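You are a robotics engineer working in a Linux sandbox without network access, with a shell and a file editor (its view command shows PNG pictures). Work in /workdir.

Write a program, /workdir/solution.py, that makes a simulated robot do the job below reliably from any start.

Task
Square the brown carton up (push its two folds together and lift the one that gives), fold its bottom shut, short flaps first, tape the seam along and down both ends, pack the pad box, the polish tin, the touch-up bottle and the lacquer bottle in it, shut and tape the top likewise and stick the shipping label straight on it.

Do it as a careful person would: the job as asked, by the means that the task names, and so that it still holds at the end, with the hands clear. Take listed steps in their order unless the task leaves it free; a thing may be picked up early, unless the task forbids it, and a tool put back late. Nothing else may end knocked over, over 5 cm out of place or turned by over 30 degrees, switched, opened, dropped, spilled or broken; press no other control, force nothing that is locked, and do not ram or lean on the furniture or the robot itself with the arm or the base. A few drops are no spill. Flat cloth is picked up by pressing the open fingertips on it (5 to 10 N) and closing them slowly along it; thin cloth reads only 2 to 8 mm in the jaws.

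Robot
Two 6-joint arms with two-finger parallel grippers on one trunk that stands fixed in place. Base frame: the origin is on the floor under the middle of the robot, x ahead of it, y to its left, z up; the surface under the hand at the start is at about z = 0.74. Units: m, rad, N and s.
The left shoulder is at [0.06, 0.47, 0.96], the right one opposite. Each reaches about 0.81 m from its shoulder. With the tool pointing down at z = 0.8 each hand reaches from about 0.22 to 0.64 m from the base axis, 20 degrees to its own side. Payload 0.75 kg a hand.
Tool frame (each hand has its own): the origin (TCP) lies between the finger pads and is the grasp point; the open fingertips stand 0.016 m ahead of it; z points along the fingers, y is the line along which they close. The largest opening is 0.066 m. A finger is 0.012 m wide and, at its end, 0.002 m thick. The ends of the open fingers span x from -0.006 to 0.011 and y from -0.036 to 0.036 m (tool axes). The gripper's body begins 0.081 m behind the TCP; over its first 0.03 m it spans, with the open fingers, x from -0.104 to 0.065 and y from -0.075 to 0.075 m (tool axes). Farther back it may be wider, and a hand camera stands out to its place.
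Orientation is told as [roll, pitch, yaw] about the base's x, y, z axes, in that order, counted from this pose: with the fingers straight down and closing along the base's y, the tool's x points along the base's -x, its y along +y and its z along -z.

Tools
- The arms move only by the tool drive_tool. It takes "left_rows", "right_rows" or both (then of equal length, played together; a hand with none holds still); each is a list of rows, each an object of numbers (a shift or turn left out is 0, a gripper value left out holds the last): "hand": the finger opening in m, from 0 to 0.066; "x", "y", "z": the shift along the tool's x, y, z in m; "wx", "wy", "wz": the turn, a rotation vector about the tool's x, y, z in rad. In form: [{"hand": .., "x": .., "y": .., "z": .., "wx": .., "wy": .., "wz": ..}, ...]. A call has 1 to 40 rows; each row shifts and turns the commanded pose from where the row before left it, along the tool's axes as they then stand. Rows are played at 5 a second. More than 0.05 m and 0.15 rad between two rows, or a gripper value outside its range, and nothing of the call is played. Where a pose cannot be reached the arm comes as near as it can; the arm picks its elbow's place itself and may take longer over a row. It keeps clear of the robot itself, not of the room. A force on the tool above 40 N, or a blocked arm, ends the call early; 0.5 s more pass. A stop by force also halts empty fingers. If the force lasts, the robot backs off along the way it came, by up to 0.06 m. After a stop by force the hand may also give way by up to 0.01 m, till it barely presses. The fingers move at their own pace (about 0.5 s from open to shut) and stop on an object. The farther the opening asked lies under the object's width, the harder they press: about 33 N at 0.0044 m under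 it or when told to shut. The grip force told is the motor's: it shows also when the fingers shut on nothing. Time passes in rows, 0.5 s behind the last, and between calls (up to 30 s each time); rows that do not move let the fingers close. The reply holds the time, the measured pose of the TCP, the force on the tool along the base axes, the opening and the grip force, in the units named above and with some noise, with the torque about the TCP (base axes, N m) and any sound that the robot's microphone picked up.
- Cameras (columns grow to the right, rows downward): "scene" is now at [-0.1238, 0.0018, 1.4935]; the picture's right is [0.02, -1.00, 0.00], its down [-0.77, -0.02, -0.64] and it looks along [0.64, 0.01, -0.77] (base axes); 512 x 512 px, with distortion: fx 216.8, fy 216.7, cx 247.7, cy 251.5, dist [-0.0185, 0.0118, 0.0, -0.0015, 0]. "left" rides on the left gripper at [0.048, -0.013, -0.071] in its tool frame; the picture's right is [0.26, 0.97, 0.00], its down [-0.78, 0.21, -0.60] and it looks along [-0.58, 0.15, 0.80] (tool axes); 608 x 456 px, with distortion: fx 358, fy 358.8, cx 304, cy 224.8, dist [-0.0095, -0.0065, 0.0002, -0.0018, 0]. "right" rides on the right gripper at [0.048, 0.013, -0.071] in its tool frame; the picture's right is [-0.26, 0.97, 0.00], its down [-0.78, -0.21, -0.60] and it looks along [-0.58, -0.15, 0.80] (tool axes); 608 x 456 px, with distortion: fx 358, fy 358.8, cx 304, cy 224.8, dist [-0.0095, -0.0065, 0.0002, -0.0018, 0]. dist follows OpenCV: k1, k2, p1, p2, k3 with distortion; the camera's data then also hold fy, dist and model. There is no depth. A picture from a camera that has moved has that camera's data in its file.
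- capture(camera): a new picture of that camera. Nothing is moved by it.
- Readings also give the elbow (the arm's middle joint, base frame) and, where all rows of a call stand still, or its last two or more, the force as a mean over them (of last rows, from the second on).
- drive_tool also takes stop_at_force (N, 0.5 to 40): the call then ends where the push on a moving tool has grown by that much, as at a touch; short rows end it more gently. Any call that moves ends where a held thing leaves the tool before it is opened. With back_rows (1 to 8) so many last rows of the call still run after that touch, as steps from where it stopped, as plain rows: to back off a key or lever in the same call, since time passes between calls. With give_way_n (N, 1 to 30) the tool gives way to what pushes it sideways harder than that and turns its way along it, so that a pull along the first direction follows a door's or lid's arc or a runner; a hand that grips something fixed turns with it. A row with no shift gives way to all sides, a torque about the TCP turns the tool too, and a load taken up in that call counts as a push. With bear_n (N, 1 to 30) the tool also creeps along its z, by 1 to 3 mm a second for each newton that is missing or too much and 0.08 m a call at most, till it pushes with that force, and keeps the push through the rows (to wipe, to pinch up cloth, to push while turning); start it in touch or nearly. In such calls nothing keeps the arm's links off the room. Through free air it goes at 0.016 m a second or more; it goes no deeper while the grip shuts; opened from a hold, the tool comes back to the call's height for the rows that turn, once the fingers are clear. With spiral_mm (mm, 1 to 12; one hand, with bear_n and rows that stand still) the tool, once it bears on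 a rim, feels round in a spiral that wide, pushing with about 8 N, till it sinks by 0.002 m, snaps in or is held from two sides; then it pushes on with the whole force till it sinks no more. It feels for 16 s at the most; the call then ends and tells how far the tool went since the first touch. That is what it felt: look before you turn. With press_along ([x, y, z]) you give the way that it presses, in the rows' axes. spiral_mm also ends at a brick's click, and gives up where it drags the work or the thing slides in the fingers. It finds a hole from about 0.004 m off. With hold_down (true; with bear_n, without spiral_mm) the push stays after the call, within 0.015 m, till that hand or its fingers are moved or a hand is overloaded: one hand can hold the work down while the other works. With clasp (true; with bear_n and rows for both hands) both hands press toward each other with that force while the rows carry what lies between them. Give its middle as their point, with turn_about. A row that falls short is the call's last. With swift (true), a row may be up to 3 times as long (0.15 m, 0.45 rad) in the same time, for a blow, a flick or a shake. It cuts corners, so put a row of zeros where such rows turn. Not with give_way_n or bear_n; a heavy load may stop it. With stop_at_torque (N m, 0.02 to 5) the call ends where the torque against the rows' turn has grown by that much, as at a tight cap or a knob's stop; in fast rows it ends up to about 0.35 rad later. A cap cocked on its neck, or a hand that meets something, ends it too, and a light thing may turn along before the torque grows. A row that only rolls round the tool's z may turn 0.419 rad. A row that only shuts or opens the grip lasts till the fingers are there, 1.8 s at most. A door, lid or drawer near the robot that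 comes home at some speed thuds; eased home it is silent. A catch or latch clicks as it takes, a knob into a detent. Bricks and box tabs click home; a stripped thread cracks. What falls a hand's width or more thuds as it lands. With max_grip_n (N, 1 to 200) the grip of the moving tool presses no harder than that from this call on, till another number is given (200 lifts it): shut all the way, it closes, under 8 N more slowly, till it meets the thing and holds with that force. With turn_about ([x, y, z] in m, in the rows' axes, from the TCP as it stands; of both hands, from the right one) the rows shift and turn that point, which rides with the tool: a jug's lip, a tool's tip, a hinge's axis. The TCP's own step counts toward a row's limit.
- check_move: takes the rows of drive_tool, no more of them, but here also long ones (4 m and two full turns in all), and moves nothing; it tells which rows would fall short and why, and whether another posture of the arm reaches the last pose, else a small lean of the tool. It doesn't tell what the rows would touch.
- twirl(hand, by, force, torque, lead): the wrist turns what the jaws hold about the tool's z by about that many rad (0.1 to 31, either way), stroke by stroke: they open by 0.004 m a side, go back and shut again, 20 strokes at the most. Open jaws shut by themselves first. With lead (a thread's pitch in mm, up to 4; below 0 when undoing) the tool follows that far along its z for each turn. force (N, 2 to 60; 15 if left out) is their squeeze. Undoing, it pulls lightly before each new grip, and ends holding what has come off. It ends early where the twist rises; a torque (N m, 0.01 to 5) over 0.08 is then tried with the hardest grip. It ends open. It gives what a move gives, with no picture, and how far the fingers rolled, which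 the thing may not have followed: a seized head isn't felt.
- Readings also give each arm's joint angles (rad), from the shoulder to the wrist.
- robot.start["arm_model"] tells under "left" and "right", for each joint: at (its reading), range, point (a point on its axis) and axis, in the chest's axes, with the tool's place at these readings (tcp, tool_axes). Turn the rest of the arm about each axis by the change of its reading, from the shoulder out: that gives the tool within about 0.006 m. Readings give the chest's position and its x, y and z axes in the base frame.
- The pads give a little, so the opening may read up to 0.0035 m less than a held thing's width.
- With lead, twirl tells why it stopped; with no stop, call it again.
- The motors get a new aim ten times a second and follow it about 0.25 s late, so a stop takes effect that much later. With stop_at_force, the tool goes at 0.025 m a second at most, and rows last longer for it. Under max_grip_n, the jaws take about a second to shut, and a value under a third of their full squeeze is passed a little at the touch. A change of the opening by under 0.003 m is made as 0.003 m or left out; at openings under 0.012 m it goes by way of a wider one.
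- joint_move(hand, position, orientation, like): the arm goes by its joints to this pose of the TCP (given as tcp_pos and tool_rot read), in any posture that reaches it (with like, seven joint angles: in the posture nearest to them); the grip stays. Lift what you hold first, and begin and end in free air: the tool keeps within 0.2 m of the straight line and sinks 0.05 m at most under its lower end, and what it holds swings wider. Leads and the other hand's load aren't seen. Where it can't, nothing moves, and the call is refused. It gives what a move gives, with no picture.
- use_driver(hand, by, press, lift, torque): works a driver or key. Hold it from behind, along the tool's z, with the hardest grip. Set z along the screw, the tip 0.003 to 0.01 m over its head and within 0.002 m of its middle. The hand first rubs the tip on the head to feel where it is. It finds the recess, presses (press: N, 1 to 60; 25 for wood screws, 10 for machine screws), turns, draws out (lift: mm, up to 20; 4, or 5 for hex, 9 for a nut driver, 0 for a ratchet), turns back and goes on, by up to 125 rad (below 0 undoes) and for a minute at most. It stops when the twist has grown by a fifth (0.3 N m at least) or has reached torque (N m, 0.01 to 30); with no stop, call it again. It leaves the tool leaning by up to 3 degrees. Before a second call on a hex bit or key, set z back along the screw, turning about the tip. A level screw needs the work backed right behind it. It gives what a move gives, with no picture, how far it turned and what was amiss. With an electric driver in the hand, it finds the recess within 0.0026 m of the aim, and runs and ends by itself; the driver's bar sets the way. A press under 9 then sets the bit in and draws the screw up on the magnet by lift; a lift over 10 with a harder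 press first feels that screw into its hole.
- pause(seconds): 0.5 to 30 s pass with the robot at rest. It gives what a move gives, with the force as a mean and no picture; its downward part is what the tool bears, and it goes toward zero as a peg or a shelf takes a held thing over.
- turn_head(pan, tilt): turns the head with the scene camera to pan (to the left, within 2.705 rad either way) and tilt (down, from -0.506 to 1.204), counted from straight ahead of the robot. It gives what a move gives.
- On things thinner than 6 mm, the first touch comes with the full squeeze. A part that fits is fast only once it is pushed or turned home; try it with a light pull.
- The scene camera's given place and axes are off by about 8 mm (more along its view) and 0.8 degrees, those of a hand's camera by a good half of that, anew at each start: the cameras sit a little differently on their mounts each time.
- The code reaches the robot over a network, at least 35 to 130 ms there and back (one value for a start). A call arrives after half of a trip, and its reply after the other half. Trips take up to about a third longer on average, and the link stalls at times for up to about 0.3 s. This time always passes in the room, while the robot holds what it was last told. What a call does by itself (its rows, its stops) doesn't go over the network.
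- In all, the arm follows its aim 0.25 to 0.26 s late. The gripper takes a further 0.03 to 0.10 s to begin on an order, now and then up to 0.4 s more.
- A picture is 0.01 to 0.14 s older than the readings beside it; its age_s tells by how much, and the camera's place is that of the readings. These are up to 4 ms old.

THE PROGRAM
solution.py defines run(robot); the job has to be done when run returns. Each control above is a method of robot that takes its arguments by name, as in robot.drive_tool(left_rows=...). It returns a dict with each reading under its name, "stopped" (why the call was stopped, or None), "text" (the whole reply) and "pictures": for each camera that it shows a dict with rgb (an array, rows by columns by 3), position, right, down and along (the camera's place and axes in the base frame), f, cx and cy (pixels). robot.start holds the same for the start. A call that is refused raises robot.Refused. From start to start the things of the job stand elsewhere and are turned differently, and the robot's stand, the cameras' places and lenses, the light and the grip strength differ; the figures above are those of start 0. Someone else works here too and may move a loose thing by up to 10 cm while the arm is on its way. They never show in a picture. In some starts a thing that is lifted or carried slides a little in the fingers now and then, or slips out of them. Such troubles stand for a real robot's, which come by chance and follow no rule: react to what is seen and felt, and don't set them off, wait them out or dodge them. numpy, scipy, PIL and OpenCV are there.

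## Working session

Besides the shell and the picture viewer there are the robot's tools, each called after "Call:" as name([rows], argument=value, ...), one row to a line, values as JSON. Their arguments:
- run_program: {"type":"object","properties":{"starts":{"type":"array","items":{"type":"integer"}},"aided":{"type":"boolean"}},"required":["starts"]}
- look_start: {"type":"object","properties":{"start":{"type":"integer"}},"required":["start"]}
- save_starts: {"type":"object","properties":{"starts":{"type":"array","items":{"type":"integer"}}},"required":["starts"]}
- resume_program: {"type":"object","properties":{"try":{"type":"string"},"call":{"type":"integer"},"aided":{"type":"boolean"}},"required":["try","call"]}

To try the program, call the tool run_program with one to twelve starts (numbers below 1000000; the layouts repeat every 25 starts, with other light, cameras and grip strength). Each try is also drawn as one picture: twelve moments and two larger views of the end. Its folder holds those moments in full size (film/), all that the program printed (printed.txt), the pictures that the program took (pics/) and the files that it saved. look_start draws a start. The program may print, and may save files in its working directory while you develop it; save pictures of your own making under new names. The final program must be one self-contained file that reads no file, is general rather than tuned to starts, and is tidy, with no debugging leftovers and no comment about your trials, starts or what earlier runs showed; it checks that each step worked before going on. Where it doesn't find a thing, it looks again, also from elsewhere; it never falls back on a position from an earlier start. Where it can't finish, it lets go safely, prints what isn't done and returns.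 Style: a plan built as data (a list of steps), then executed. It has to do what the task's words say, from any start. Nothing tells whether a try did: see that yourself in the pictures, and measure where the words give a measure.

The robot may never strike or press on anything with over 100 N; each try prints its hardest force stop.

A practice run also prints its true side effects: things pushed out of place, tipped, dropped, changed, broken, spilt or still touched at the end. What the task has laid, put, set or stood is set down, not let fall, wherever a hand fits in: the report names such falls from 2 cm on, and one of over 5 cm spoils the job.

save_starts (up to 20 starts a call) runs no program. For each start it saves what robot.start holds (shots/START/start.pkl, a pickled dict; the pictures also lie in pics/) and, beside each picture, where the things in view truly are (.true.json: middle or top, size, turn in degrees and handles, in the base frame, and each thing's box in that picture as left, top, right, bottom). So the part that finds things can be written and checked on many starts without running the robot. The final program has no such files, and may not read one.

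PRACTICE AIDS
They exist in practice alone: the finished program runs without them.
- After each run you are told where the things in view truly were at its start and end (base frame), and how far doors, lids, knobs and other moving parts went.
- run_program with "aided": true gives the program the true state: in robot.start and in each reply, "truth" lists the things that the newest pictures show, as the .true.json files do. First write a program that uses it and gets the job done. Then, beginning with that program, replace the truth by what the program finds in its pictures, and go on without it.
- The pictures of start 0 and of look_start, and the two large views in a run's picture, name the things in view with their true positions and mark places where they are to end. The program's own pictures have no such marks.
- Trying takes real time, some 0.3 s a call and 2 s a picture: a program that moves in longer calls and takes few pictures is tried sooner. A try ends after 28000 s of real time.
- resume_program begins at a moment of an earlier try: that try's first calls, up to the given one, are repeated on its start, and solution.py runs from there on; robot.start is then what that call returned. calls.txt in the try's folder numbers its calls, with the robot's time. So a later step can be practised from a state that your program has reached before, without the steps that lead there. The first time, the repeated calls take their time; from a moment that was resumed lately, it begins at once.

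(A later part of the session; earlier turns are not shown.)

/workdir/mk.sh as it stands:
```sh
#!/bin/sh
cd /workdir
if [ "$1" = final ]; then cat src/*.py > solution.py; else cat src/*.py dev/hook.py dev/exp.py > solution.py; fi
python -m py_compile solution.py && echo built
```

View /tmp/m.png

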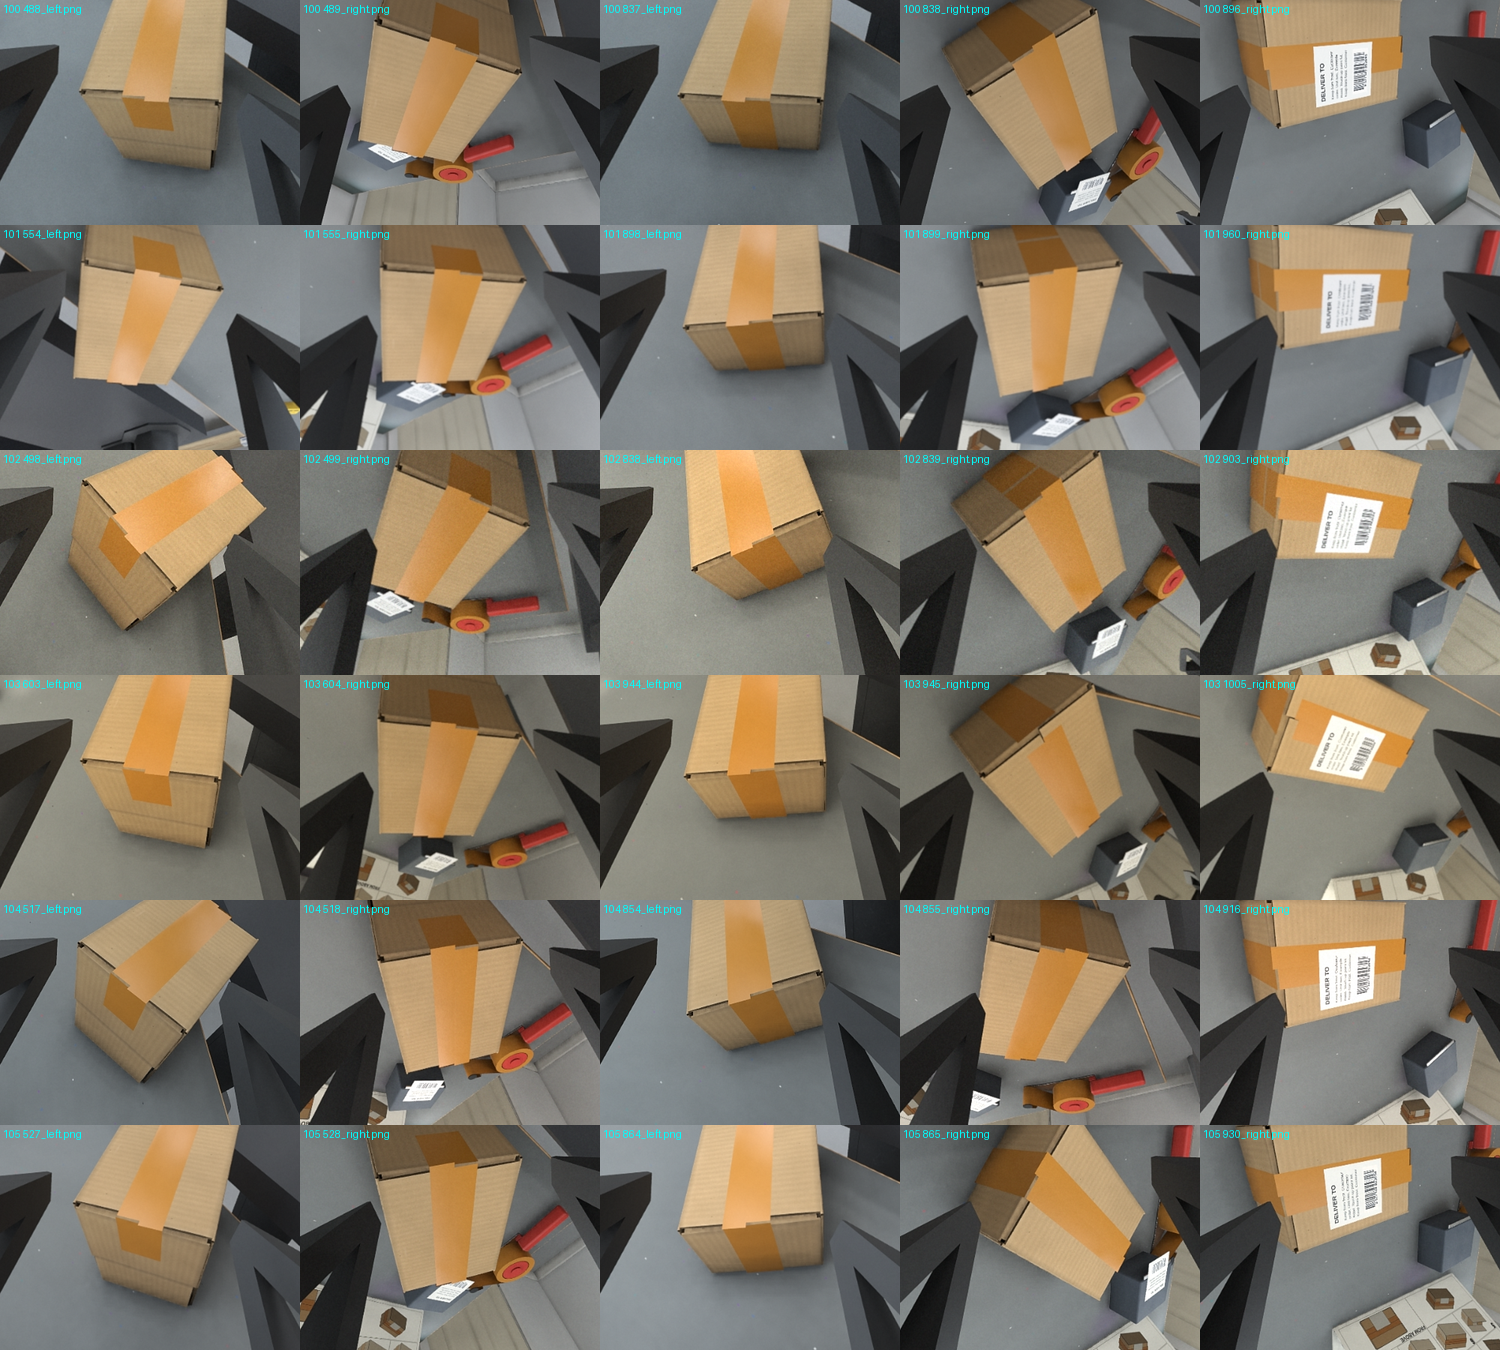

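```bash
cd /workdir && export OMP_NUM_THREADS=1 OPENBLAS_NUM_THREADS=1 && timeout 500 python dev/sim.py | cut -c1-200; python dev/lint.py; ./mk.sh final; rm -rf src_097; cp -r src src_097; grep -c "dev only" solution.py
```

```text
 0 t=1407 cpu=15 tou:r9 pol:r9 pad:r19 lac:r39 pinch25/0  | 
 1 t=1417 cpu=14 pol:r9 tou:r9 lac:r9 pad:r54 pinch25/0  | 
 2 t=1408 cpu=14 pol:r9 lac:r9 pad:r19 tou:r29 pinch25/0  | 
 3 t=1514 cpu=14 pol:r29 tou:l19 tou:r19 pad:l12 pad:r29 lac:l39 lac:r19 pinch25/0  | 2set_goods_/l/label=2
 4 t=1444 cpu=14 pol:r9 lac:r9 tou:r19 pad:l48 pad:r19 pinch25/0  | 
 5 t=1440 cpu=15 lac:r9 pol:r9 pad:r39 tou:l9 tou:r9 pinch25/0  | 
 6 t=1404 cpu=14 pol:r9 tou:r9 lac:r9 pad:r30 pinch25/0  | 
 7 t=1439 cpu=15 pol:r9 tou:r9 pad:r18 lac:l29 lac:r9 pinch25/0  | 
 8 t=1433 cpu=14 pad:r39 tou:r9 pol:r29 lac:l48 lac:r9 pinch25/0  | 
 9 t=1404 cpu=14 pad:r0 lac:r9 pol:r9 tou:r19 pinch25/0  | 9turn_box_o/l/tape g=2
10 t=1444 cpu=15 pad:r7 tou:r9 lac:r9 pol:l19 pol:r9 pinch25/0  | 2set_goods_/l/label=3
11 t=1413 cpu=14 tou:r9 lac:r9 pol:r19 pad:r30 pinch25/0  | 9turn_box_o/l/tape g=2
12 t=1389 cpu=13 pol:r9 lac:r9 tou:r9 pad:r19 pinch25/0  | 
13 t=1465 cpu=13 pad:r0 pol:r9 lac:r19 tou:l9 tou:r19 pinch25/0  | 
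14 t=1403 cpu=14 lac:r9 pad:r0 tou:r9 pol:r9 pinch25/0  | 9turn_box_o/l/tape g=2
15 t=1418 cpu=14 lac:r9 pol:r19 pad:r29 tou:r39 pinch25/0  | 
16 t=1442 cpu=14 pad:r0 tou:r29 lac:r39 pol:l39 pol:r19 pinch25/0  | 2set_goods_/l/label=3
17 t=1476 cpu=14 pol:r9 tou:r9 pad:l30 pad:r0 lac:l9 lac:r9 pinch25/0  | 
18 t=1391 cpu=14 pad:r0 tou:r9 lac:r9 pol:r9 pinch25/-12  | 
19 t=1441 cpu=13 pol:r9 pad:r19 lac:r19 tou:l9 tou:r9 pinch25/0  | 
20 t=1421 cpu=13 pol:r9 lac:r9 pad:r9 tou:r29 pinch25/0  | 
21 t=1421 cpu=13 pad:r0 pol:r9 tou:r9 lac:r54 pinch25/0  | 
22 t=1411 cpu=12 tou:r9 pad:r0 lac:r19 pol:r29 pinch25/0  | 9turn_box_o/l/tape g=2
23 t=1443 cpu=13 tou:r9 pad:r0 lac:r9 pol:l9 pol:r9 pinch25/0  | 
24 t=1433 cpu=13 pad:r0 tou:r9 lac:r9 pol:l19 pol:r9 pinch25/0  | 
unused [] [] set()
twice set()
long [] trailing [] lines 2614
built
0
```

Call:
run_program(starts=[112,113,114,115,116,117,118,119,120,121,122,123])

```text
start 112: the program ran to its end; ended at 1619 s after 863 calls; force stops 0; side effects: none; picture: runs/097_start112/film.png
truly, at the start (base frame, m): brown carton middle [0.331, 0.038, 0.742], turned -86.0 degrees; pad box middle [0.559, -0.085, 0.754], turned 87.0 degrees; brown carton inside top [0.286, 0.036, 0.813], turned -86.0 degrees; polish tin middle [0.44, -0.283, 0.753], turned 48.0 degrees; touch-up bottle middle [0.603, -0.197, 0.777], turned -90.0 degrees; lacquer bottle middle [0.538, -0.289, 0.777], turned -31.0 degrees; shipping label middle [0.618, 0.186, 0.815], turned -90.0 degrees; brown carton right top flap middle [0.424, -0.126, 0.744], turned to -0.0 degrees (shut 90.0, open 0.0); brown carton back top flap middle [0.426, -0.096, 0.751], turned to 0.0 degrees (shut 90.0, open 0.0); brown carton left bottom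 flap middle [0.247, 0.063, 0.748], turned to 0.0 degrees (shut 90.0, open 0.0); brown carton left wall middle [0.329, 0.068, 0.748], turned to 2.0 degrees (shut 90.0, open 0.0); brown carton back wall middle [0.34, -0.101, 0.751], turned to 178.0 degrees (shut 90.0, open 0.0); brown carton front bottom flap middle [0.245, 0.033, 0.742], turned to 0.0 degrees (shut 90.0, open 0.0); brown carton left top flap middle [0.411, 0.074, 0.748], turned to 0.0 degrees (shut 90.0, open 0.0); brown carton back bottom flap middle [0.253, -0.107, 0.751], turned to 0.0 degrees (shut 90.0, open 0.0); brown carton front top flap middle [0.417, 0.044, 0.742], turned to 0.0 degrees (shut 90.0, open 0.0)
truly, at the end (base frame, m): brown carton middle [0.433, -0.069, 0.792], turned -93.0 degrees; shipping label middle [0.379, -0.069, 0.845], turned 177.0 degrees; red tape gun middle [0.434, 0.302, 0.769], turned 3.0 degrees; brown carton right top flap middle [0.355, -0.133, 0.839], turned to 90.2 degrees (shut 90.0, open 0.0); brown carton right wall middle [0.355, -0.169, 0.792], turned to 87.4 degrees (shut 90.0, open 0.0); brown carton back top flap middle [0.325, -0.068, 0.843], turned to 90.3 degrees (shut 90.0, open 0.0); brown carton front top flap middle [0.397, -0.067, 0.843], turned to 90.3 degrees (shut 90.0, open 0.0); brown carton back wall middle [0.289, -0.066, 0.792], turned to 92.6 degrees (shut 90.0, open 0.0)
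truly, parts that move: brown carton right top flap turns from 90 (shut) to 0 (open) degrees: -0 at the start, -0 to 149 on the way, 90.2 at the end; brown carton back top flap turns from 90 (shut) to 0 (open) degrees: 0 at the start, -83.3 to 90.3 on the way, 90.3 at the end; brown carton left bottom flap turns from 90 (shut) to 0 (open) degrees: 0 at the start, 0 to 148.5 on the way, 89.7 at the end; brown carton left wall turns from 90 (shut) to 0 (open) degrees: 2 at the start, 2 to 135 on the way, 87.4 at the end; brown carton back wall turns from 90 (shut) to 0 (open) degrees: 178 at the start, 45 to 178 on the way, 92.6 at the end; brown carton front bottom flap turns from 90 (shut) to 0 (open) degrees: 0 at the start, -48.3 to 90.4 on the way, 90 at the end; brown carton left top flap turns from 90 (shut) to 0 (open) degrees: 0 at the start, 0 to 148.6 on the way, 90 at the end; brown carton back bottom flap turns from 90 (shut) to 0 (open) degrees: 0 at the start, -51.9 to 90.4 on the way, 90 at the end
The carton is packed, taped and labelled.

start 113: the program ran to its end; ended at 1774 s after 903 calls; force stops 0; side effects: none; picture: runs/097_start113/film.png
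truly, at the start (base frame, m): brown carton middle [0.382, 0.224, 0.742], turned -93.0 degrees; pad box middle [0.365, -0.251, 0.754], turned 100.0 degrees; brown carton inside top [0.337, 0.227, 0.813], turned -93.0 degrees; polish tin middle [0.429, -0.125, 0.753], turned -12.0 degrees; touch-up bottle middle [0.549, 0.131, 0.777], turned -47.0 degrees; lacquer bottle middle [0.581, -0.073, 0.777], turned 48.0 degrees; shipping label middle [0.569, 0.239, 0.815], turned -88.0 degrees; red tape gun middle [0.465, 0.423, 0.769], turned 3.0 degrees; brown carton right wall middle [0.374, 0.054, 0.744], turned to 2.0 degrees (shut 90.0, open 0.0); brown carton back wall middle [0.375, 0.085, 0.751], turned to 178.0 degrees (shut 90.0, open 0.0); brown carton back bottom flap middle [0.289, 0.089, 0.751], turned to 0.0 degrees (shut 90.0, open 0.0); brown carton right top flap middle [0.456, 0.05, 0.744], turned to -0.0 degrees (shut 90.0, open 0.0); brown carton left top flap middle [0.466, 0.25, 0.748], turned to 0.0 degrees (shut 90.0, open 0.0); brown carton left wall middle [0.383, 0.254, 0.748], turned to 2.0 degrees (shut 90.0, open 0.0); brown carton back top flap middle [0.461, 0.08, 0.751], turned to 0.0 degrees (shut 90.0, open 0.0); brown carton front top flap middle [0.468, 0.22, 0.742], turned to 0.0 degrees (shut 90.0, open 0.0)
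truly, at the end (base frame, m): brown carton middle [0.436, -0.067, 0.792], turned -92.0 degrees; shipping label middle [0.385, -0.066, 0.845], turned 179.0 degrees; red tape gun middle [0.468, 0.422, 0.769], turned 2.0 degrees; brown carton right top flap middle [0.361, -0.134, 0.839], turned to 90.0 degrees (shut 90.0, open 0.0); brown carton right wall middle [0.361, -0.17, 0.792], turned to 87.7 degrees (shut 90.0, open 0.0); brown carton back top flap middle [0.328, -0.07, 0.843], turned to 90.2 degrees (shut 90.0, open 0.0); brown carton front top flap middle [0.401, -0.066, 0.843], turned to 90.3 degrees (shut 90.0, open 0.0); brown carton back wall middle [0.293, -0.069, 0.792], turned to 92.3 degrees (shut 90.0, open 0.0)
truly, parts that move: brown carton right wall turns from 90 (shut) to 0 (open) degrees: 2 at the start, 2 to 135 on the way, 87.7 at the end; brown carton back wall turns from 90 (shut) to 0 (open) degrees: 178 at the start, 45 to 178 on the way, 92.3 at the end; brown carton back bottom flap turns from 90 (shut) to 0 (open) degrees: 0 at the start, -46.7 to 90.4 on the way, 90 at the end; brown carton right top flap turns from 90 (shut) to 0 (open) degrees: -0 at the start, -0 to 148.5 on the way, 90 at the end; brown carton left top flap turns from 90 (shut) to 0 (open) degrees: 0 at the start, 0 to 148.8 on the way, 90 at the end; brown carton left wall turns from 90 (shut) to 0 (open) degrees: 2 at the start, 2 to 135 on the way, 87.7 at the end; brown carton back top flap turns from 90 (shut) to 0 (open) degrees: 0 at the start, -87.1 to 90.3 on the way, 90.2 at the end; brown carton front top flap turns from 90 (shut) to 0 (open) degrees: 0 at the start, -74.7 to 90.4 on the way, 90.3 at the end
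Trying to square the carton up: the fold does not give.
The carton is packed, taped and labelled.

start 114: the program ran to its end; ended at 990 s after 531 calls; force stops 4, the hardest at 49 N; side effects: none; picture: runs/097_start114/film.png
truly, at the start (base frame, m): brown carton middle [0.363, 0.095, 0.742], turned -90.0 degrees; pad box middle [0.493, -0.342, 0.754], turned 94.0 degrees; brown carton inside top [0.318, 0.095, 0.813], turned -90.0 degrees; polish tin middle [0.573, -0.108, 0.753], turned 43.0 degrees; touch-up bottle middle [0.609, -0.276, 0.777], turned -2.0 degrees; lacquer bottle middle [0.422, -0.246, 0.777], turned 0.0 degrees; shipping label middle [0.576, 0.19, 0.815], turned -90.0 degrees; brown carton left wall middle [0.363, 0.125, 0.748], turned to 2.0 degrees (shut 90.0, open 0.0); brown carton left bottom flap middle [0.281, 0.125, 0.748], turned to 0.0 degrees (shut 90.0, open 0.0); brown carton front bottom flap middle [0.277, 0.095, 0.742], turned to 0.0 degrees (shut 90.0, open 0.0); brown carton left top flap middle [0.445, 0.125, 0.748], turned to 0.0 degrees (shut 90.0, open 0.0); brown carton front top flap middle [0.449, 0.095, 0.742], turned to 0.0 degrees (shut 90.0, open 0.0); brown carton back wall middle [0.363, -0.045, 0.751], turned to 178.0 degrees (shut 90.0, open 0.0); brown carton back bottom flap middle [0.277, -0.045, 0.751], turned to 0.0 degrees (shut 90.0, open 0.0); brown carton back top flap middle [0.449, -0.045, 0.751], turned to 0.0 degrees (shut 90.0, open 0.0); red tape gun middle [0.407, 0.334, 0.769], turned 2.0 degrees
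truly, at the end (base frame, m): brown carton middle [0.287, -0.042, 0.861], turned -90.0 degrees; pad box middle [0.542, -0.609, 0.754], turned -36.0 degrees; brown carton inside top [0.359, -0.042, 0.906], turned -90.0 degrees; polish tin middle [0.428, -0.804, 0.753], turned -22.0 degrees; touch-up bottle middle [0.496, -0.713, 0.777], turned -46.0 degrees; lacquer bottle middle [0.557, -0.497, 0.777], turned -19.0 degrees; shipping label middle [0.576, 0.19, 0.815], turned -90.0 degrees; brown carton right wall middle [0.359, -0.146, 0.861], turned to 87.5 degrees (shut 90.0, open 0.0); brown carton right bottom flap middle [0.36, -0.111, 0.908], turned to 90.0 degrees (shut 90.0, open 0.0); red tape gun middle [0.363, 0.203, 0.769], turned 36.0 degrees; brown carton right top flap middle [0.359, -0.146, 0.779], turned to 0.0 degrees (shut 90.0, open 0.0); brown carton front bottom flap middle [0.323, -0.042, 0.912], turned to 90.2 degrees (shut 90.0, open 0.0); brown carton back bottom flap middle [0.395, -0.048, 0.912], turned to 90.3 degrees (shut 90.0, open 0.0); brown carton left wall middle [0.359, 0.057, 0.861], turned to 87.5 degrees (shut 90.0, open 0.0); brown carton left bottom flap middle [0.357, 0.022, 0.908], turned to 90.0 degrees (shut 90.0, open 0.0); brown carton back wall middle [0.431, -0.048, 0.861], turned to 92.5 degrees (shut 90.0, open 0.0)
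truly, parts that move: brown carton left wall turns from 90 (shut) to 0 (open) degrees: 2 at the start, 2 to 135 on the way, 87.5 at the end; brown carton left bottom flap turns from 90 (shut) to 0 (open) degrees: 0 at the start, 0 to 148.5 on the way, 90 at the end; brown carton front bottom flap turns from 90 (shut) to 0 (open) degrees: 0 at the start, -51.6 to 90.3 on the way, 90.2 at the end; brown carton left top flap turns from 90 (shut) to 0 (open) degrees: 0 at the start, 0 to 0.4 on the way, 0.4 at the end; brown carton front top flap turns from 90 (shut) to 0 (open) degrees: 0 at the start, -1.3 to 2.1 on the way, 1 at the end; brown carton back wall turns from 90 (shut) to 0 (open) degrees: 178 at the start, 45 to 178 on the way, 92.5 at the end; brown carton back bottom flap turns from 90 (shut) to 0 (open) degrees: 0 at the start, -54 to 90.4 on the way, 90.3 at the end; brown carton back top flap turns from 90 (shut) to 0 (open) degrees: 0 at the start, -0.1 to 3.8 on the way, 1.5 at the end
Trying to set the goods aside: stopped in row 5 (right hand): the held thing left the tool; the commanded pose is now the measured one.
Trying to tape the bottom: stopped in row 5 (left hand): the held thing left the tool; the commanded pose is now the measured one.
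Trying to turn it over: stopped in row 27 (left hand): the force on the tool passed its limit at 40 N (the readings are from after the stop); the commanded pose is now the measured one.
Trying to turn it over: stopped in row 22 (left hand): the force on the tool passed its limit at 49 N (the readings are from after the stop); the commanded pose is now the measured one.
Trying to turn it over: stopped in row 23 (left hand): the force on the tool passed its limit at 40 N (the readings are from after the stop); the commanded pose is now the measured one.
Trying to turn it over: stopped in row 23 (left hand): the force on the tool passed its limit at 48 N (the readings are from after the stop); the commanded pose is now the measured one.
Not done: turn it over; spread the top's long flaps; pack the pad box; pack the polish tin; pack the touch-up bottle; pack the lacquer bottle; fold the top's short flaps; fold the top's long flaps; tape the top; stick the label on; put the tape gun back; take the hands away

start 115: the program ran to its end; ended at 1688 s after 900 calls; force stops 0; side effects: none; picture: runs/097_start115/film.png
truly, at the start (base frame, m): brown carton middle [0.413, 0.122, 0.742], turned -91.0 degrees; pad box middle [0.618, -0.121, 0.754], turned -173.0 degrees; brown carton inside top [0.368, 0.123, 0.813], turned -91.0 degrees; polish tin middle [0.655, -0.19, 0.753], turned 7.0 degrees; touch-up bottle middle [0.573, 0.024, 0.777], turned -15.0 degrees; lacquer bottle middle [0.484, -0.183, 0.777], turned 155.0 degrees; shipping label middle [0.626, 0.24, 0.815], turned -90.0 degrees; brown carton left bottom flap middle [0.331, 0.154, 0.748], turned to 0.0 degrees (shut 90.0, open 0.0); brown carton front bottom flap middle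 [0.326, 0.124, 0.742], turned to 0.0 degrees (shut 90.0, open 0.0); brown carton left wall middle [0.413, 0.153, 0.748], turned to 2.0 degrees (shut 90.0, open 0.0); brown carton back bottom flap middle [0.325, -0.016, 0.751], turned to 0.0 degrees (shut 90.0, open 0.0); brown carton left top flap middle [0.496, 0.152, 0.748], turned to 0.0 degrees (shut 90.0, open 0.0); brown carton front top flap middle [0.499, 0.121, 0.742], turned to 0.0 degrees (shut 90.0, open 0.0); brown carton back wall middle [0.411, -0.017, 0.751], turned to 178.0 degrees (shut 90.0, open 0.0); red tape gun middle [0.457, 0.384, 0.769], turned 2.0 degrees; brown carton back top flap middle [0.497, -0.018, 0.751], turned to 0.0 degrees (shut 90.0, open 0.0)
truly, at the end (base frame, m): brown carton middle [0.438, -0.067, 0.792], turned -91.0 degrees; shipping label middle [0.387, -0.067, 0.845], turned 180.0 degrees; red tape gun middle [0.46, 0.382, 0.769], turned 2.0 degrees; brown carton right top flap middle [0.365, -0.134, 0.839], turned to 90.4 degrees (shut 90.0, open 0.0); brown carton right wall middle [0.365, -0.169, 0.792], turned to 88.4 degrees (shut 90.0, open 0.0); brown carton back top flap middle [0.33, -0.069, 0.843], turned to 90.3 degrees (shut 90.0, open 0.0); brown carton front top flap middle [0.403, -0.066, 0.843], turned to 90.3 degrees (shut 90.0, open 0.0); brown carton back wall middle [0.295, -0.068, 0.792], turned to 91.6 degrees (shut 90.0, open 0.0)
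truly, parts that move: brown carton left bottom flap turns from 90 (shut) to 0 (open) degrees: 0 at the start, 0 to 149.1 on the way, 89.7 at the end; brown carton front bottom flap turns from 90 (shut) to 0 (open) degrees: 0 at the start, -46.6 to 90.3 on the way, 90 at the end; brown carton left wall turns from 90 (shut) to 0 (open) degrees: 2 at the start, 2 to 135 on the way, 88.4 at the end; brown carton back bottom flap turns from 90 (shut) to 0 (open) degrees: 0 at the start, -50.9 to 90.4 on the way, 90 at the end; brown carton left top flap turns from 90 (shut) to 0 (open) degrees: 0 at the start, 0 to 148.8 on the way, 90.1 at the end; brown carton front top flap turns from 90 (shut) to 0 (open) degrees: 0 at the start, -77.7 to 90.4 on the way, 90.3 at the end; brown carton back wall turns from 90 (shut) to 0 (open) degrees: 178 at the start, 45 to 178 on the way, 91.6 at the end; brown carton back top flap turns from 90 (shut) to 0 (open) degrees: 0 at the start, -84.1 to 90.4 on the way, 90.3 at the end
Trying to square the carton up: the fold does not give.
The carton is packed, taped and labelled.

start 116: the program ran to its end; ended at 1709 s after 871 calls; force stops 0; side effects: none; picture: runs/097_start116/film.png
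truly, at the start (base frame, m): brown carton middle [0.363, 0.195, 0.742], turned -90.0 degrees; pad box middle [0.533, -0.127, 0.754], turned -103.0 degrees; brown carton inside top [0.318, 0.195, 0.813], turned -90.0 degrees; polish tin middle [0.664, 0.154, 0.753], turned 105.0 degrees; touch-up bottle middle [0.617, -0.08, 0.777], turned 116.0 degrees; lacquer bottle middle [0.557, 0.029, 0.777], turned 126.0 degrees; shipping label middle [0.576, 0.29, 0.815], turned -90.0 degrees; brown carton left wall middle [0.363, 0.225, 0.748], turned to 2.0 degrees (shut 90.0, open 0.0); brown carton left bottom flap middle [0.28, 0.225, 0.748], turned to 0.0 degrees (shut 90.0, open 0.0); brown carton front bottom flap middle [0.277, 0.195, 0.742], turned to 0.0 degrees (shut 90.0, open 0.0); brown carton left top flap middle [0.445, 0.225, 0.748], turned to 0.0 degrees (shut 90.0, open 0.0); brown carton front top flap middle [0.449, 0.195, 0.742], turned to 0.0 degrees (shut 90.0, open 0.0); red tape gun middle [0.406, 0.434, 0.769], turned 2.0 degrees; brown carton back wall middle [0.363, 0.055, 0.751], turned to 178.0 degrees (shut 90.0, open 0.0); brown carton back bottom flap middle [0.277, 0.055, 0.751], turned to 0.0 degrees (shut 90.0, open 0.0); brown carton back top flap middle [0.449, 0.055, 0.751], turned to 0.0 degrees (shut 90.0, open 0.0)
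truly, at the end (base frame, m): brown carton middle [0.436, -0.065, 0.792], turned -91.0 degrees; shipping label middle [0.383, -0.065, 0.845], turned 179.0 degrees; red tape gun middle [0.406, 0.434, 0.769], turned 2.0 degrees; brown carton right top flap middle [0.361, -0.132, 0.839], turned to 90.0 degrees (shut 90.0, open 0.0); brown carton right wall middle [0.362, -0.168, 0.792], turned to 87.7 degrees (shut 90.0, open 0.0); brown carton back top flap middle [0.328, -0.068, 0.843], turned to 90.2 degrees (shut 90.0, open 0.0); brown carton front top flap middle [0.4, -0.064, 0.843], turned to 90.3 degrees (shut 90.0, open 0.0); brown carton back wall middle [0.292, -0.067, 0.792], turned to 92.3 degrees (shut 90.0, open 0.0); label feeder middle [0.614, 0.29, 0.777], turned -90.0 degrees
truly, parts that move: brown carton left wall turns from 90 (shut) to 0 (open) degrees: 2 at the start, 2 to 135 on the way, 87.7 at the end; brown carton left bottom flap turns from 90 (shut) to 0 (open) degrees: 0 at the start, 0 to 148.6 on the way, 89.7 at the end; brown carton front bottom flap turns from 90 (shut) to 0 (open) degrees: 0 at the start, -45.2 to 90.3 on the way, 90 at the end; brown carton left top flap turns from 90 (shut) to 0 (open) degrees: 0 at the start, 0 to 148.6 on the way, 90 at the end; brown carton front top flap turns from 90 (shut) to 0 (open) degrees: 0 at the start, -60.1 to 90.4 on the way, 90.3 at the end; brown carton back wall turns from 90 (shut) to 0 (open) degrees: 178 at the start, 45 to 178 on the way, 92.3 at the end; brown carton back bottom flap turns from 90 (shut) to 0 (open) degrees: 0 at the start, -47.9 to 90.4 on the way, 90 at the end; brown carton back top flap turns from 90 (shut) to 0 (open) degrees: 0 at the start, -80.1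 to 90.3 on the way, 90.2 at the end
The carton is packed, taped and labelled.

start 117: the program ran to its end; ended at 1772 s after 934 calls; force stops 0; side effects: none; picture: runs/097_start117/film.png
truly, at the start (base frame, m): brown carton middle [0.363, 0.145, 0.742], turned -90.0 degrees; pad box middle [0.615, 0.037, 0.754], turned -83.0 degrees; brown carton inside top [0.318, 0.145, 0.813], turned -90.0 degrees; polish tin middle [0.463, -0.139, 0.753], turned 115.0 degrees; touch-up bottle middle [0.607, -0.197, 0.777], turned 51.0 degrees; lacquer bottle middle [0.525, 0.122, 0.777], turned -103.0 degrees; shipping label middle [0.576, 0.24, 0.815], turned -90.0 degrees; red tape gun middle [0.407, 0.384, 0.769], turned 2.0 degrees; brown carton left top flap middle [0.445, 0.175, 0.748], turned to 0.0 degrees (shut 90.0, open 0.0); brown carton left wall middle [0.363, 0.175, 0.748], turned to 2.0 degrees (shut 90.0, open 0.0); brown carton back wall middle [0.363, 0.005, 0.751], turned to 178.0 degrees (shut 90.0, open 0.0); label feeder middle [0.614, 0.24, 0.777], turned -90.0 degrees; brown carton back bottom flap middle [0.277, 0.005, 0.751], turned to 0.0 degrees (shut 90.0, open 0.0); brown carton front top flap middle [0.449, 0.145, 0.742], turned to 0.0 degrees (shut 90.0, open 0.0); brown carton left bottom flap middle [0.281, 0.175, 0.748], turned to 0.0 degrees (shut 90.0, open 0.0); brown carton back top flap middle [0.449, 0.005, 0.751], turned to 0.0 degrees (shut 90.0, open 0.0)
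truly, at the end (base frame, m): brown carton middle [0.436, -0.066, 0.792], turned -90.0 degrees; shipping label middle [0.387, -0.068, 0.845], turned -180.0 degrees; red tape gun middle [0.405, 0.382, 0.769], turned 2.0 degrees; brown carton right top flap middle [0.364, -0.133, 0.839], turned to 90.4 degrees (shut 90.0, open 0.0); brown carton right wall middle [0.364, -0.169, 0.792], turned to 89.3 degrees (shut 90.0, open 0.0); brown carton back top flap middle [0.328, -0.067, 0.843], turned to 90.3 degrees (shut 90.0, open 0.0); brown carton front top flap middle [0.4, -0.066, 0.843], turned to 90.4 degrees (shut 90.0, open 0.0); brown carton back wall middle [0.292, -0.067, 0.792], turned to 90.7 degrees (shut 90.0, open 0.0)
truly, parts that move: brown carton left top flap turns from 90 (shut) to 0 (open) degrees: 0 at the start, 0 to 148.7 on the way, 90.4 at the end; brown carton left wall turns from 90 (shut) to 0 (open) degrees: 2 at the start, 2 to 135 on the way, 89.3 at the end; brown carton back wall turns from 90 (shut) to 0 (open) degrees: 178 at the start, 45 to 178 on the way, 90.7 at the end; brown carton back bottom flap turns from 90 (shut) to 0 (open) degrees: 0 at the start, -50.8 to 90.4 on the way, 90 at the end; brown carton front top flap turns from 90 (shut) to 0 (open) degrees: 0 at the start, -87.8 to 90.4 on the way, 90.4 at the end; brown carton left bottom flap turns from 90 (shut) to 0 (open) degrees: 0 at the start, 0 to 148.3 on the way, 89.7 at the end; brown carton back top flap turns from 90 (shut) to 0 (open) degrees: 0 at the start, -86.4 to 90.4 on the way, 90.3 at the end; brown carton front bottom flap turns from 90 (shut) to 0 (open) degrees: 0 at the start, -47.1 to 90.3 on the way, 90 at the end
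Trying to pack the pad box: stopped in row 5 (right hand): the held thing left the tool; the commanded pose is now the measured one.
The carton is packed, taped and labelled.

start 118: the program ran to its end; ended at 1645 s after 845 calls; force stops 0; side effects: none; picture: runs/097_start118/film.png
truly, at the start (base frame, m): brown carton middle [0.302, 0.035, 0.742], turned -77.0 degrees; pad box middle [0.356, -0.308, 0.754], turned -85.0 degrees; brown carton inside top [0.258, 0.025, 0.813], turned -77.0 degrees; polish tin middle [0.538, -0.149, 0.753], turned 80.0 degrees; touch-up bottle middle [0.459, -0.227, 0.777], turned 57.0 degrees; lacquer bottle middle [0.53, -0.315, 0.777], turned 167.0 degrees; shipping label middle [0.514, 0.107, 0.815], turned -50.0 degrees; brown carton left wall middle [0.295, 0.064, 0.748], turned to 2.0 degrees (shut 90.0, open 0.0); brown carton left bottom flap middle [0.214, 0.045, 0.748], turned to 0.0 degrees (shut 90.0, open 0.0); brown carton front bottom flap middle [0.217, 0.015, 0.742], turned to 0.0 degrees (shut 90.0, open 0.0); brown carton back wall middle [0.333, -0.102, 0.751], turned to 178.0 degrees (shut 90.0, open 0.0); brown carton back bottom flap middle [0.249, -0.121, 0.751], turned to 0.0 degrees (shut 90.0, open 0.0); brown carton left top flap middle [0.375, 0.083, 0.748], turned to 0.0 degrees (shut 90.0, open 0.0); brown carton front top flap middle [0.386, 0.054, 0.742], turned to 0.0 degrees (shut 90.0, open 0.0); brown carton back top flap middle [0.418, -0.082, 0.751], turned to 0.0 degrees (shut 90.0, open 0.0); label feeder middle [0.543, 0.131, 0.777], turned -50.0 degrees
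truly, at the end (base frame, m): brown carton middle [0.429, -0.145, 0.792], turned -91.0 degrees; shipping label middle [0.378, -0.147, 0.845], turned 180.0 degrees; brown carton right top flap middle [0.355, -0.212, 0.839], turned to 90.2 degrees (shut 90.0, open 0.0); brown carton right wall middle [0.356, -0.248, 0.792], turned to 88.0 degrees (shut 90.0, open 0.0); brown carton back top flap middle [0.321, -0.148, 0.843], turned to 90.3 degrees (shut 90.0, open 0.0); red tape gun middle [0.452, 0.325, 0.769], turned 7.0 degrees; brown carton front top flap middle [0.393, -0.144, 0.843], turned to 90.3 degrees (shut 90.0, open 0.0); brown carton back wall middle [0.285, -0.147, 0.792], turned to 92.0 degrees (shut 90.0, open 0.0); brown carton left top flap middle [0.359, -0.08, 0.839], turned to 90.0 degrees (shut 90.0, open 0.0)
truly, parts that move: brown carton left wall turns from 90 (shut) to 0 (open) degrees: 2 at the start, 2 to 135 on the way, 88 at the end; brown carton left bottom flap turns from 90 (shut) to 0 (open) degrees: 0 at the start, 0 to 148.5 on the way, 89.7 at the end; brown carton front bottom flap turns from 90 (shut) to 0 (open) degrees: 0 at the start, -48.7 to 90.3 on the way, 90 at the end; brown carton back wall turns from 90 (shut) to 0 (open) degrees: 178 at the start, 45 to 178 on the way, 92 at the end; brown carton back bottom flap turns from 90 (shut) to 0 (open) degrees: 0 at the start, -49.3 to 90.4 on the way, 90 at the end; brown carton left top flap turns from 90 (shut) to 0 (open) degrees: 0 at the start, 0 to 148.2 on the way, 90 at the end; brown carton front top flap turns from 90 (shut) to 0 (open) degrees: 0 at the start, -80.5 to 90.4 on the way, 90.3 at the end; brown carton back top flap turns from 90 (shut) to 0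 (open) degrees: 0 at the start, -81 to 90.3 on the way, 90.3 at the end
The carton is packed, taped and labelled.

start 119: the program ran to its end; ended at 1783 s after 942 calls; force stops 2, the hardest at 40 N; side effects: none; picture: runs/097_start119/film.png
truly, at the start (base frame, m): brown carton middle [0.412, 0.171, 0.742], turned -104.0 degrees; pad box middle [0.531, -0.108, 0.754], turned 66.0 degrees; brown carton inside top [0.369, 0.182, 0.813], turned -104.0 degrees; polish tin middle [0.602, -0.242, 0.753], turned 9.0 degrees; touch-up bottle middle [0.604, 0.163, 0.777], turned 23.0 degrees; lacquer bottle middle [0.601, -0.127, 0.777], turned -151.0 degrees; shipping label middle [0.644, 0.273, 0.815], turned -83.0 degrees; brown carton back bottom flap middle [0.295, 0.056, 0.751], turned to 0.0 degrees (shut 90.0, open 0.0); brown carton back wall middle [0.379, 0.035, 0.751], turned to 178.0 degrees (shut 90.0, open 0.0); brown carton left bottom flap middle [0.34, 0.22, 0.748], turned to 0.0 degrees (shut 90.0, open 0.0); brown carton back top flap middle [0.463, 0.015, 0.751], turned to 0.0 degrees (shut 90.0, open 0.0); brown carton front bottom flap middle [0.329, 0.192, 0.742], turned to 0.0 degrees (shut 90.0, open 0.0); brown carton left wall middle [0.42, 0.2, 0.748], turned to 2.0 degrees (shut 90.0, open 0.0); brown carton left top flap middle [0.5, 0.181, 0.748], turned to 0.0 degrees (shut 90.0, open 0.0); red tape gun middle [0.441, 0.413, 0.769], turned 6.0 degrees; brown carton front top flap middle [0.496, 0.15, 0.742], turned to 0.0 degrees (shut 90.0, open 0.0)
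truly, at the end (base frame, m): brown carton middle [0.438, -0.067, 0.792], turned -91.0 degrees; shipping label middle [0.384, -0.067, 0.845], turned 179.0 degrees; red tape gun middle [0.445, 0.411, 0.769], turned 6.0 degrees; brown carton right top flap middle [0.363, -0.134, 0.839], turned to 90.3 degrees (shut 90.0, open 0.0); brown carton right wall middle [0.364, -0.17, 0.792], turned to 87.9 degrees (shut 90.0, open 0.0); brown carton back top flap middle [0.33, -0.07, 0.843], turned to 90.2 degrees (shut 90.0, open 0.0); brown carton front top flap middle [0.402, -0.066, 0.843], turned to 90.3 degrees (shut 90.0, open 0.0); brown carton back wall middle [0.294, -0.069, 0.792], turned to 92.1 degrees (shut 90.0, open 0.0)
truly, parts that move: brown carton back bottom flap turns from 90 (shut) to 0 (open) degrees: 0 at the start, -51.8 to 90.4 on the way, 90 at the end; brown carton back wall turns from 90 (shut) to 0 (open) degrees: 178 at the start, 45 to 178 on the way, 92.1 at the end; brown carton left bottom flap turns from 90 (shut) to 0 (open) degrees: 0 at the start, 0 to 149.1 on the way, 89.7 at the end; brown carton back top flap turns from 90 (shut) to 0 (open) degrees: 0 at the start, -85.9 to 90.3 on the way, 90.2 at the end; brown carton front bottom flap turns from 90 (shut) to 0 (open) degrees: 0 at the start, -47.2 to 90.3 on the way, 90 at the end; brown carton left wall turns from 90 (shut) to 0 (open) degrees: 2 at the start, 2 to 135 on the way, 87.9 at the end; brown carton left top flap turns from 90 (shut) to 0 (open) degrees: 0 at the start, 0 to 148.6 on the way, 90 at the end; brown carton front top flap turns from 90 (shut) to 0 (open) degrees: 0 at the start, -74.5 to 90.4 on the way, 90.3 at the end
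Trying to set the goods aside: the pad box is not where it was.
Trying to set the goods aside: stopped in row 2 (right hand): the force on the tool passed its limit at 40 N (the readings are from after the stop); the commanded pose is now the measured one.
Letting go: stopped in row 1 (right hand): the force on the tool passed its limit at 40 N (the readings are from after the stop); the commanded pose is now the measured one.
The carton is packed, taped and labelled.

start 120: the program ran to its end; ended at 1684 s after 897 calls; force stops 0; side effects: none; picture: runs/097_start120/film.png
truly, at the start (base frame, m): brown carton middle [0.348, 0.066, 0.742], turned -105.0 degrees; pad box middle [0.548, -0.104, 0.754], turned -172.0 degrees; brown carton inside top [0.305, 0.078, 0.813], turned -105.0 degrees; polish tin middle [0.479, -0.303, 0.753], turned 114.0 degrees; touch-up bottle middle [0.511, 0.033, 0.777], turned 138.0 degrees; lacquer bottle middle [0.511, -0.182, 0.777], turned -91.0 degrees; shipping label middle [0.55, 0.231, 0.815], turned -91.0 degrees; brown carton back wall middle [0.312, -0.069, 0.751], turned to 178.0 degrees (shut 90.0, open 0.0); brown carton back top flap middle [0.396, -0.091, 0.751], turned to 0.0 degrees (shut 90.0, open 0.0); brown carton back bottom flap middle [0.229, -0.047, 0.751], turned to 0.0 degrees (shut 90.0, open 0.0); brown carton front top flap middle [0.431, 0.044, 0.742], turned to 0.0 degrees (shut 90.0, open 0.0); brown carton left wall middle [0.356, 0.096, 0.748], turned to 2.0 degrees (shut 90.0, open 0.0); brown carton left top flap middle [0.435, 0.075, 0.748], turned to 0.0 degrees (shut 90.0, open 0.0); brown carton front bottom flap middle [0.264, 0.088, 0.742], turned to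 0.0 degrees (shut 90.0, open 0.0); brown carton left bottom flap middle [0.276, 0.116, 0.748], turned to 0.0 degrees (shut 90.0, open 0.0)
truly, at the end (base frame, m): brown carton middle [0.437, -0.072, 0.792], turned -93.0 degrees; shipping label middle [0.387, -0.071, 0.845], turned 177.0 degrees; red tape gun middle [0.439, 0.378, 0.769], turned -2.0 degrees; brown carton right top flap middle [0.36, -0.136, 0.839], turned to 90.0 degrees (shut 90.0, open 0.0); brown carton right wall middle [0.359, -0.172, 0.792], turned to 87.5 degrees (shut 90.0, open 0.0); brown carton back top flap middle [0.329, -0.071, 0.843], turned to 90.3 degrees (shut 90.0, open 0.0); brown carton front top flap middle [0.401, -0.07, 0.843], turned to 90.3 degrees (shut 90.0, open 0.0); brown carton back wall middle [0.293, -0.069, 0.792], turned to 92.5 degrees (shut 90.0, open 0.0); label feeder middle [0.588, 0.23, 0.777], turned -91.0 degrees
truly, parts that move: brown carton back wall turns from 90 (shut) to 0 (open) degrees: 178 at the start, 45 to 178 on the way, 92.5 at the end; brown carton back top flap turns from 90 (shut) to 0 (open) degrees: 0 at the start, -79.5 to 90.3 on the way, 90.3 at the end; brown carton back bottom flap turns from 90 (shut) to 0 (open) degrees: 0 at the start, -47.7 to 90.4 on the way, 90 at the end; brown carton front top flap turns from 90 (shut) to 0 (open) degrees: 0 at the start, -78.3 to 90.4 on the way, 90.3 at the end; brown carton left wall turns from 90 (shut) to 0 (open) degrees: 2 at the start, 2 to 135 on the way, 87.5 at the end; brown carton left top flap turns from 90 (shut) to 0 (open) degrees: 0 at the start, 0 to 148.2 on the way, 90 at the end; brown carton front bottom flap turns from 90 (shut) to 0 (open) degrees: 0 at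 the start, -45.9 to 90.3 on the way, 90 at the end; brown carton left bottom flap turns from 90 (shut) to 0 (open) degrees: 0 at the start, 0 to 148.4 on the way, 89.7 at the end
Trying to square the carton up: the fold does not give.
The carton is packed, taped and labelled.

start 121: the program ran to its end; ended at 1670 s after 879 calls; force stops 0; side effects: none; picture: runs/097_start121/film.png
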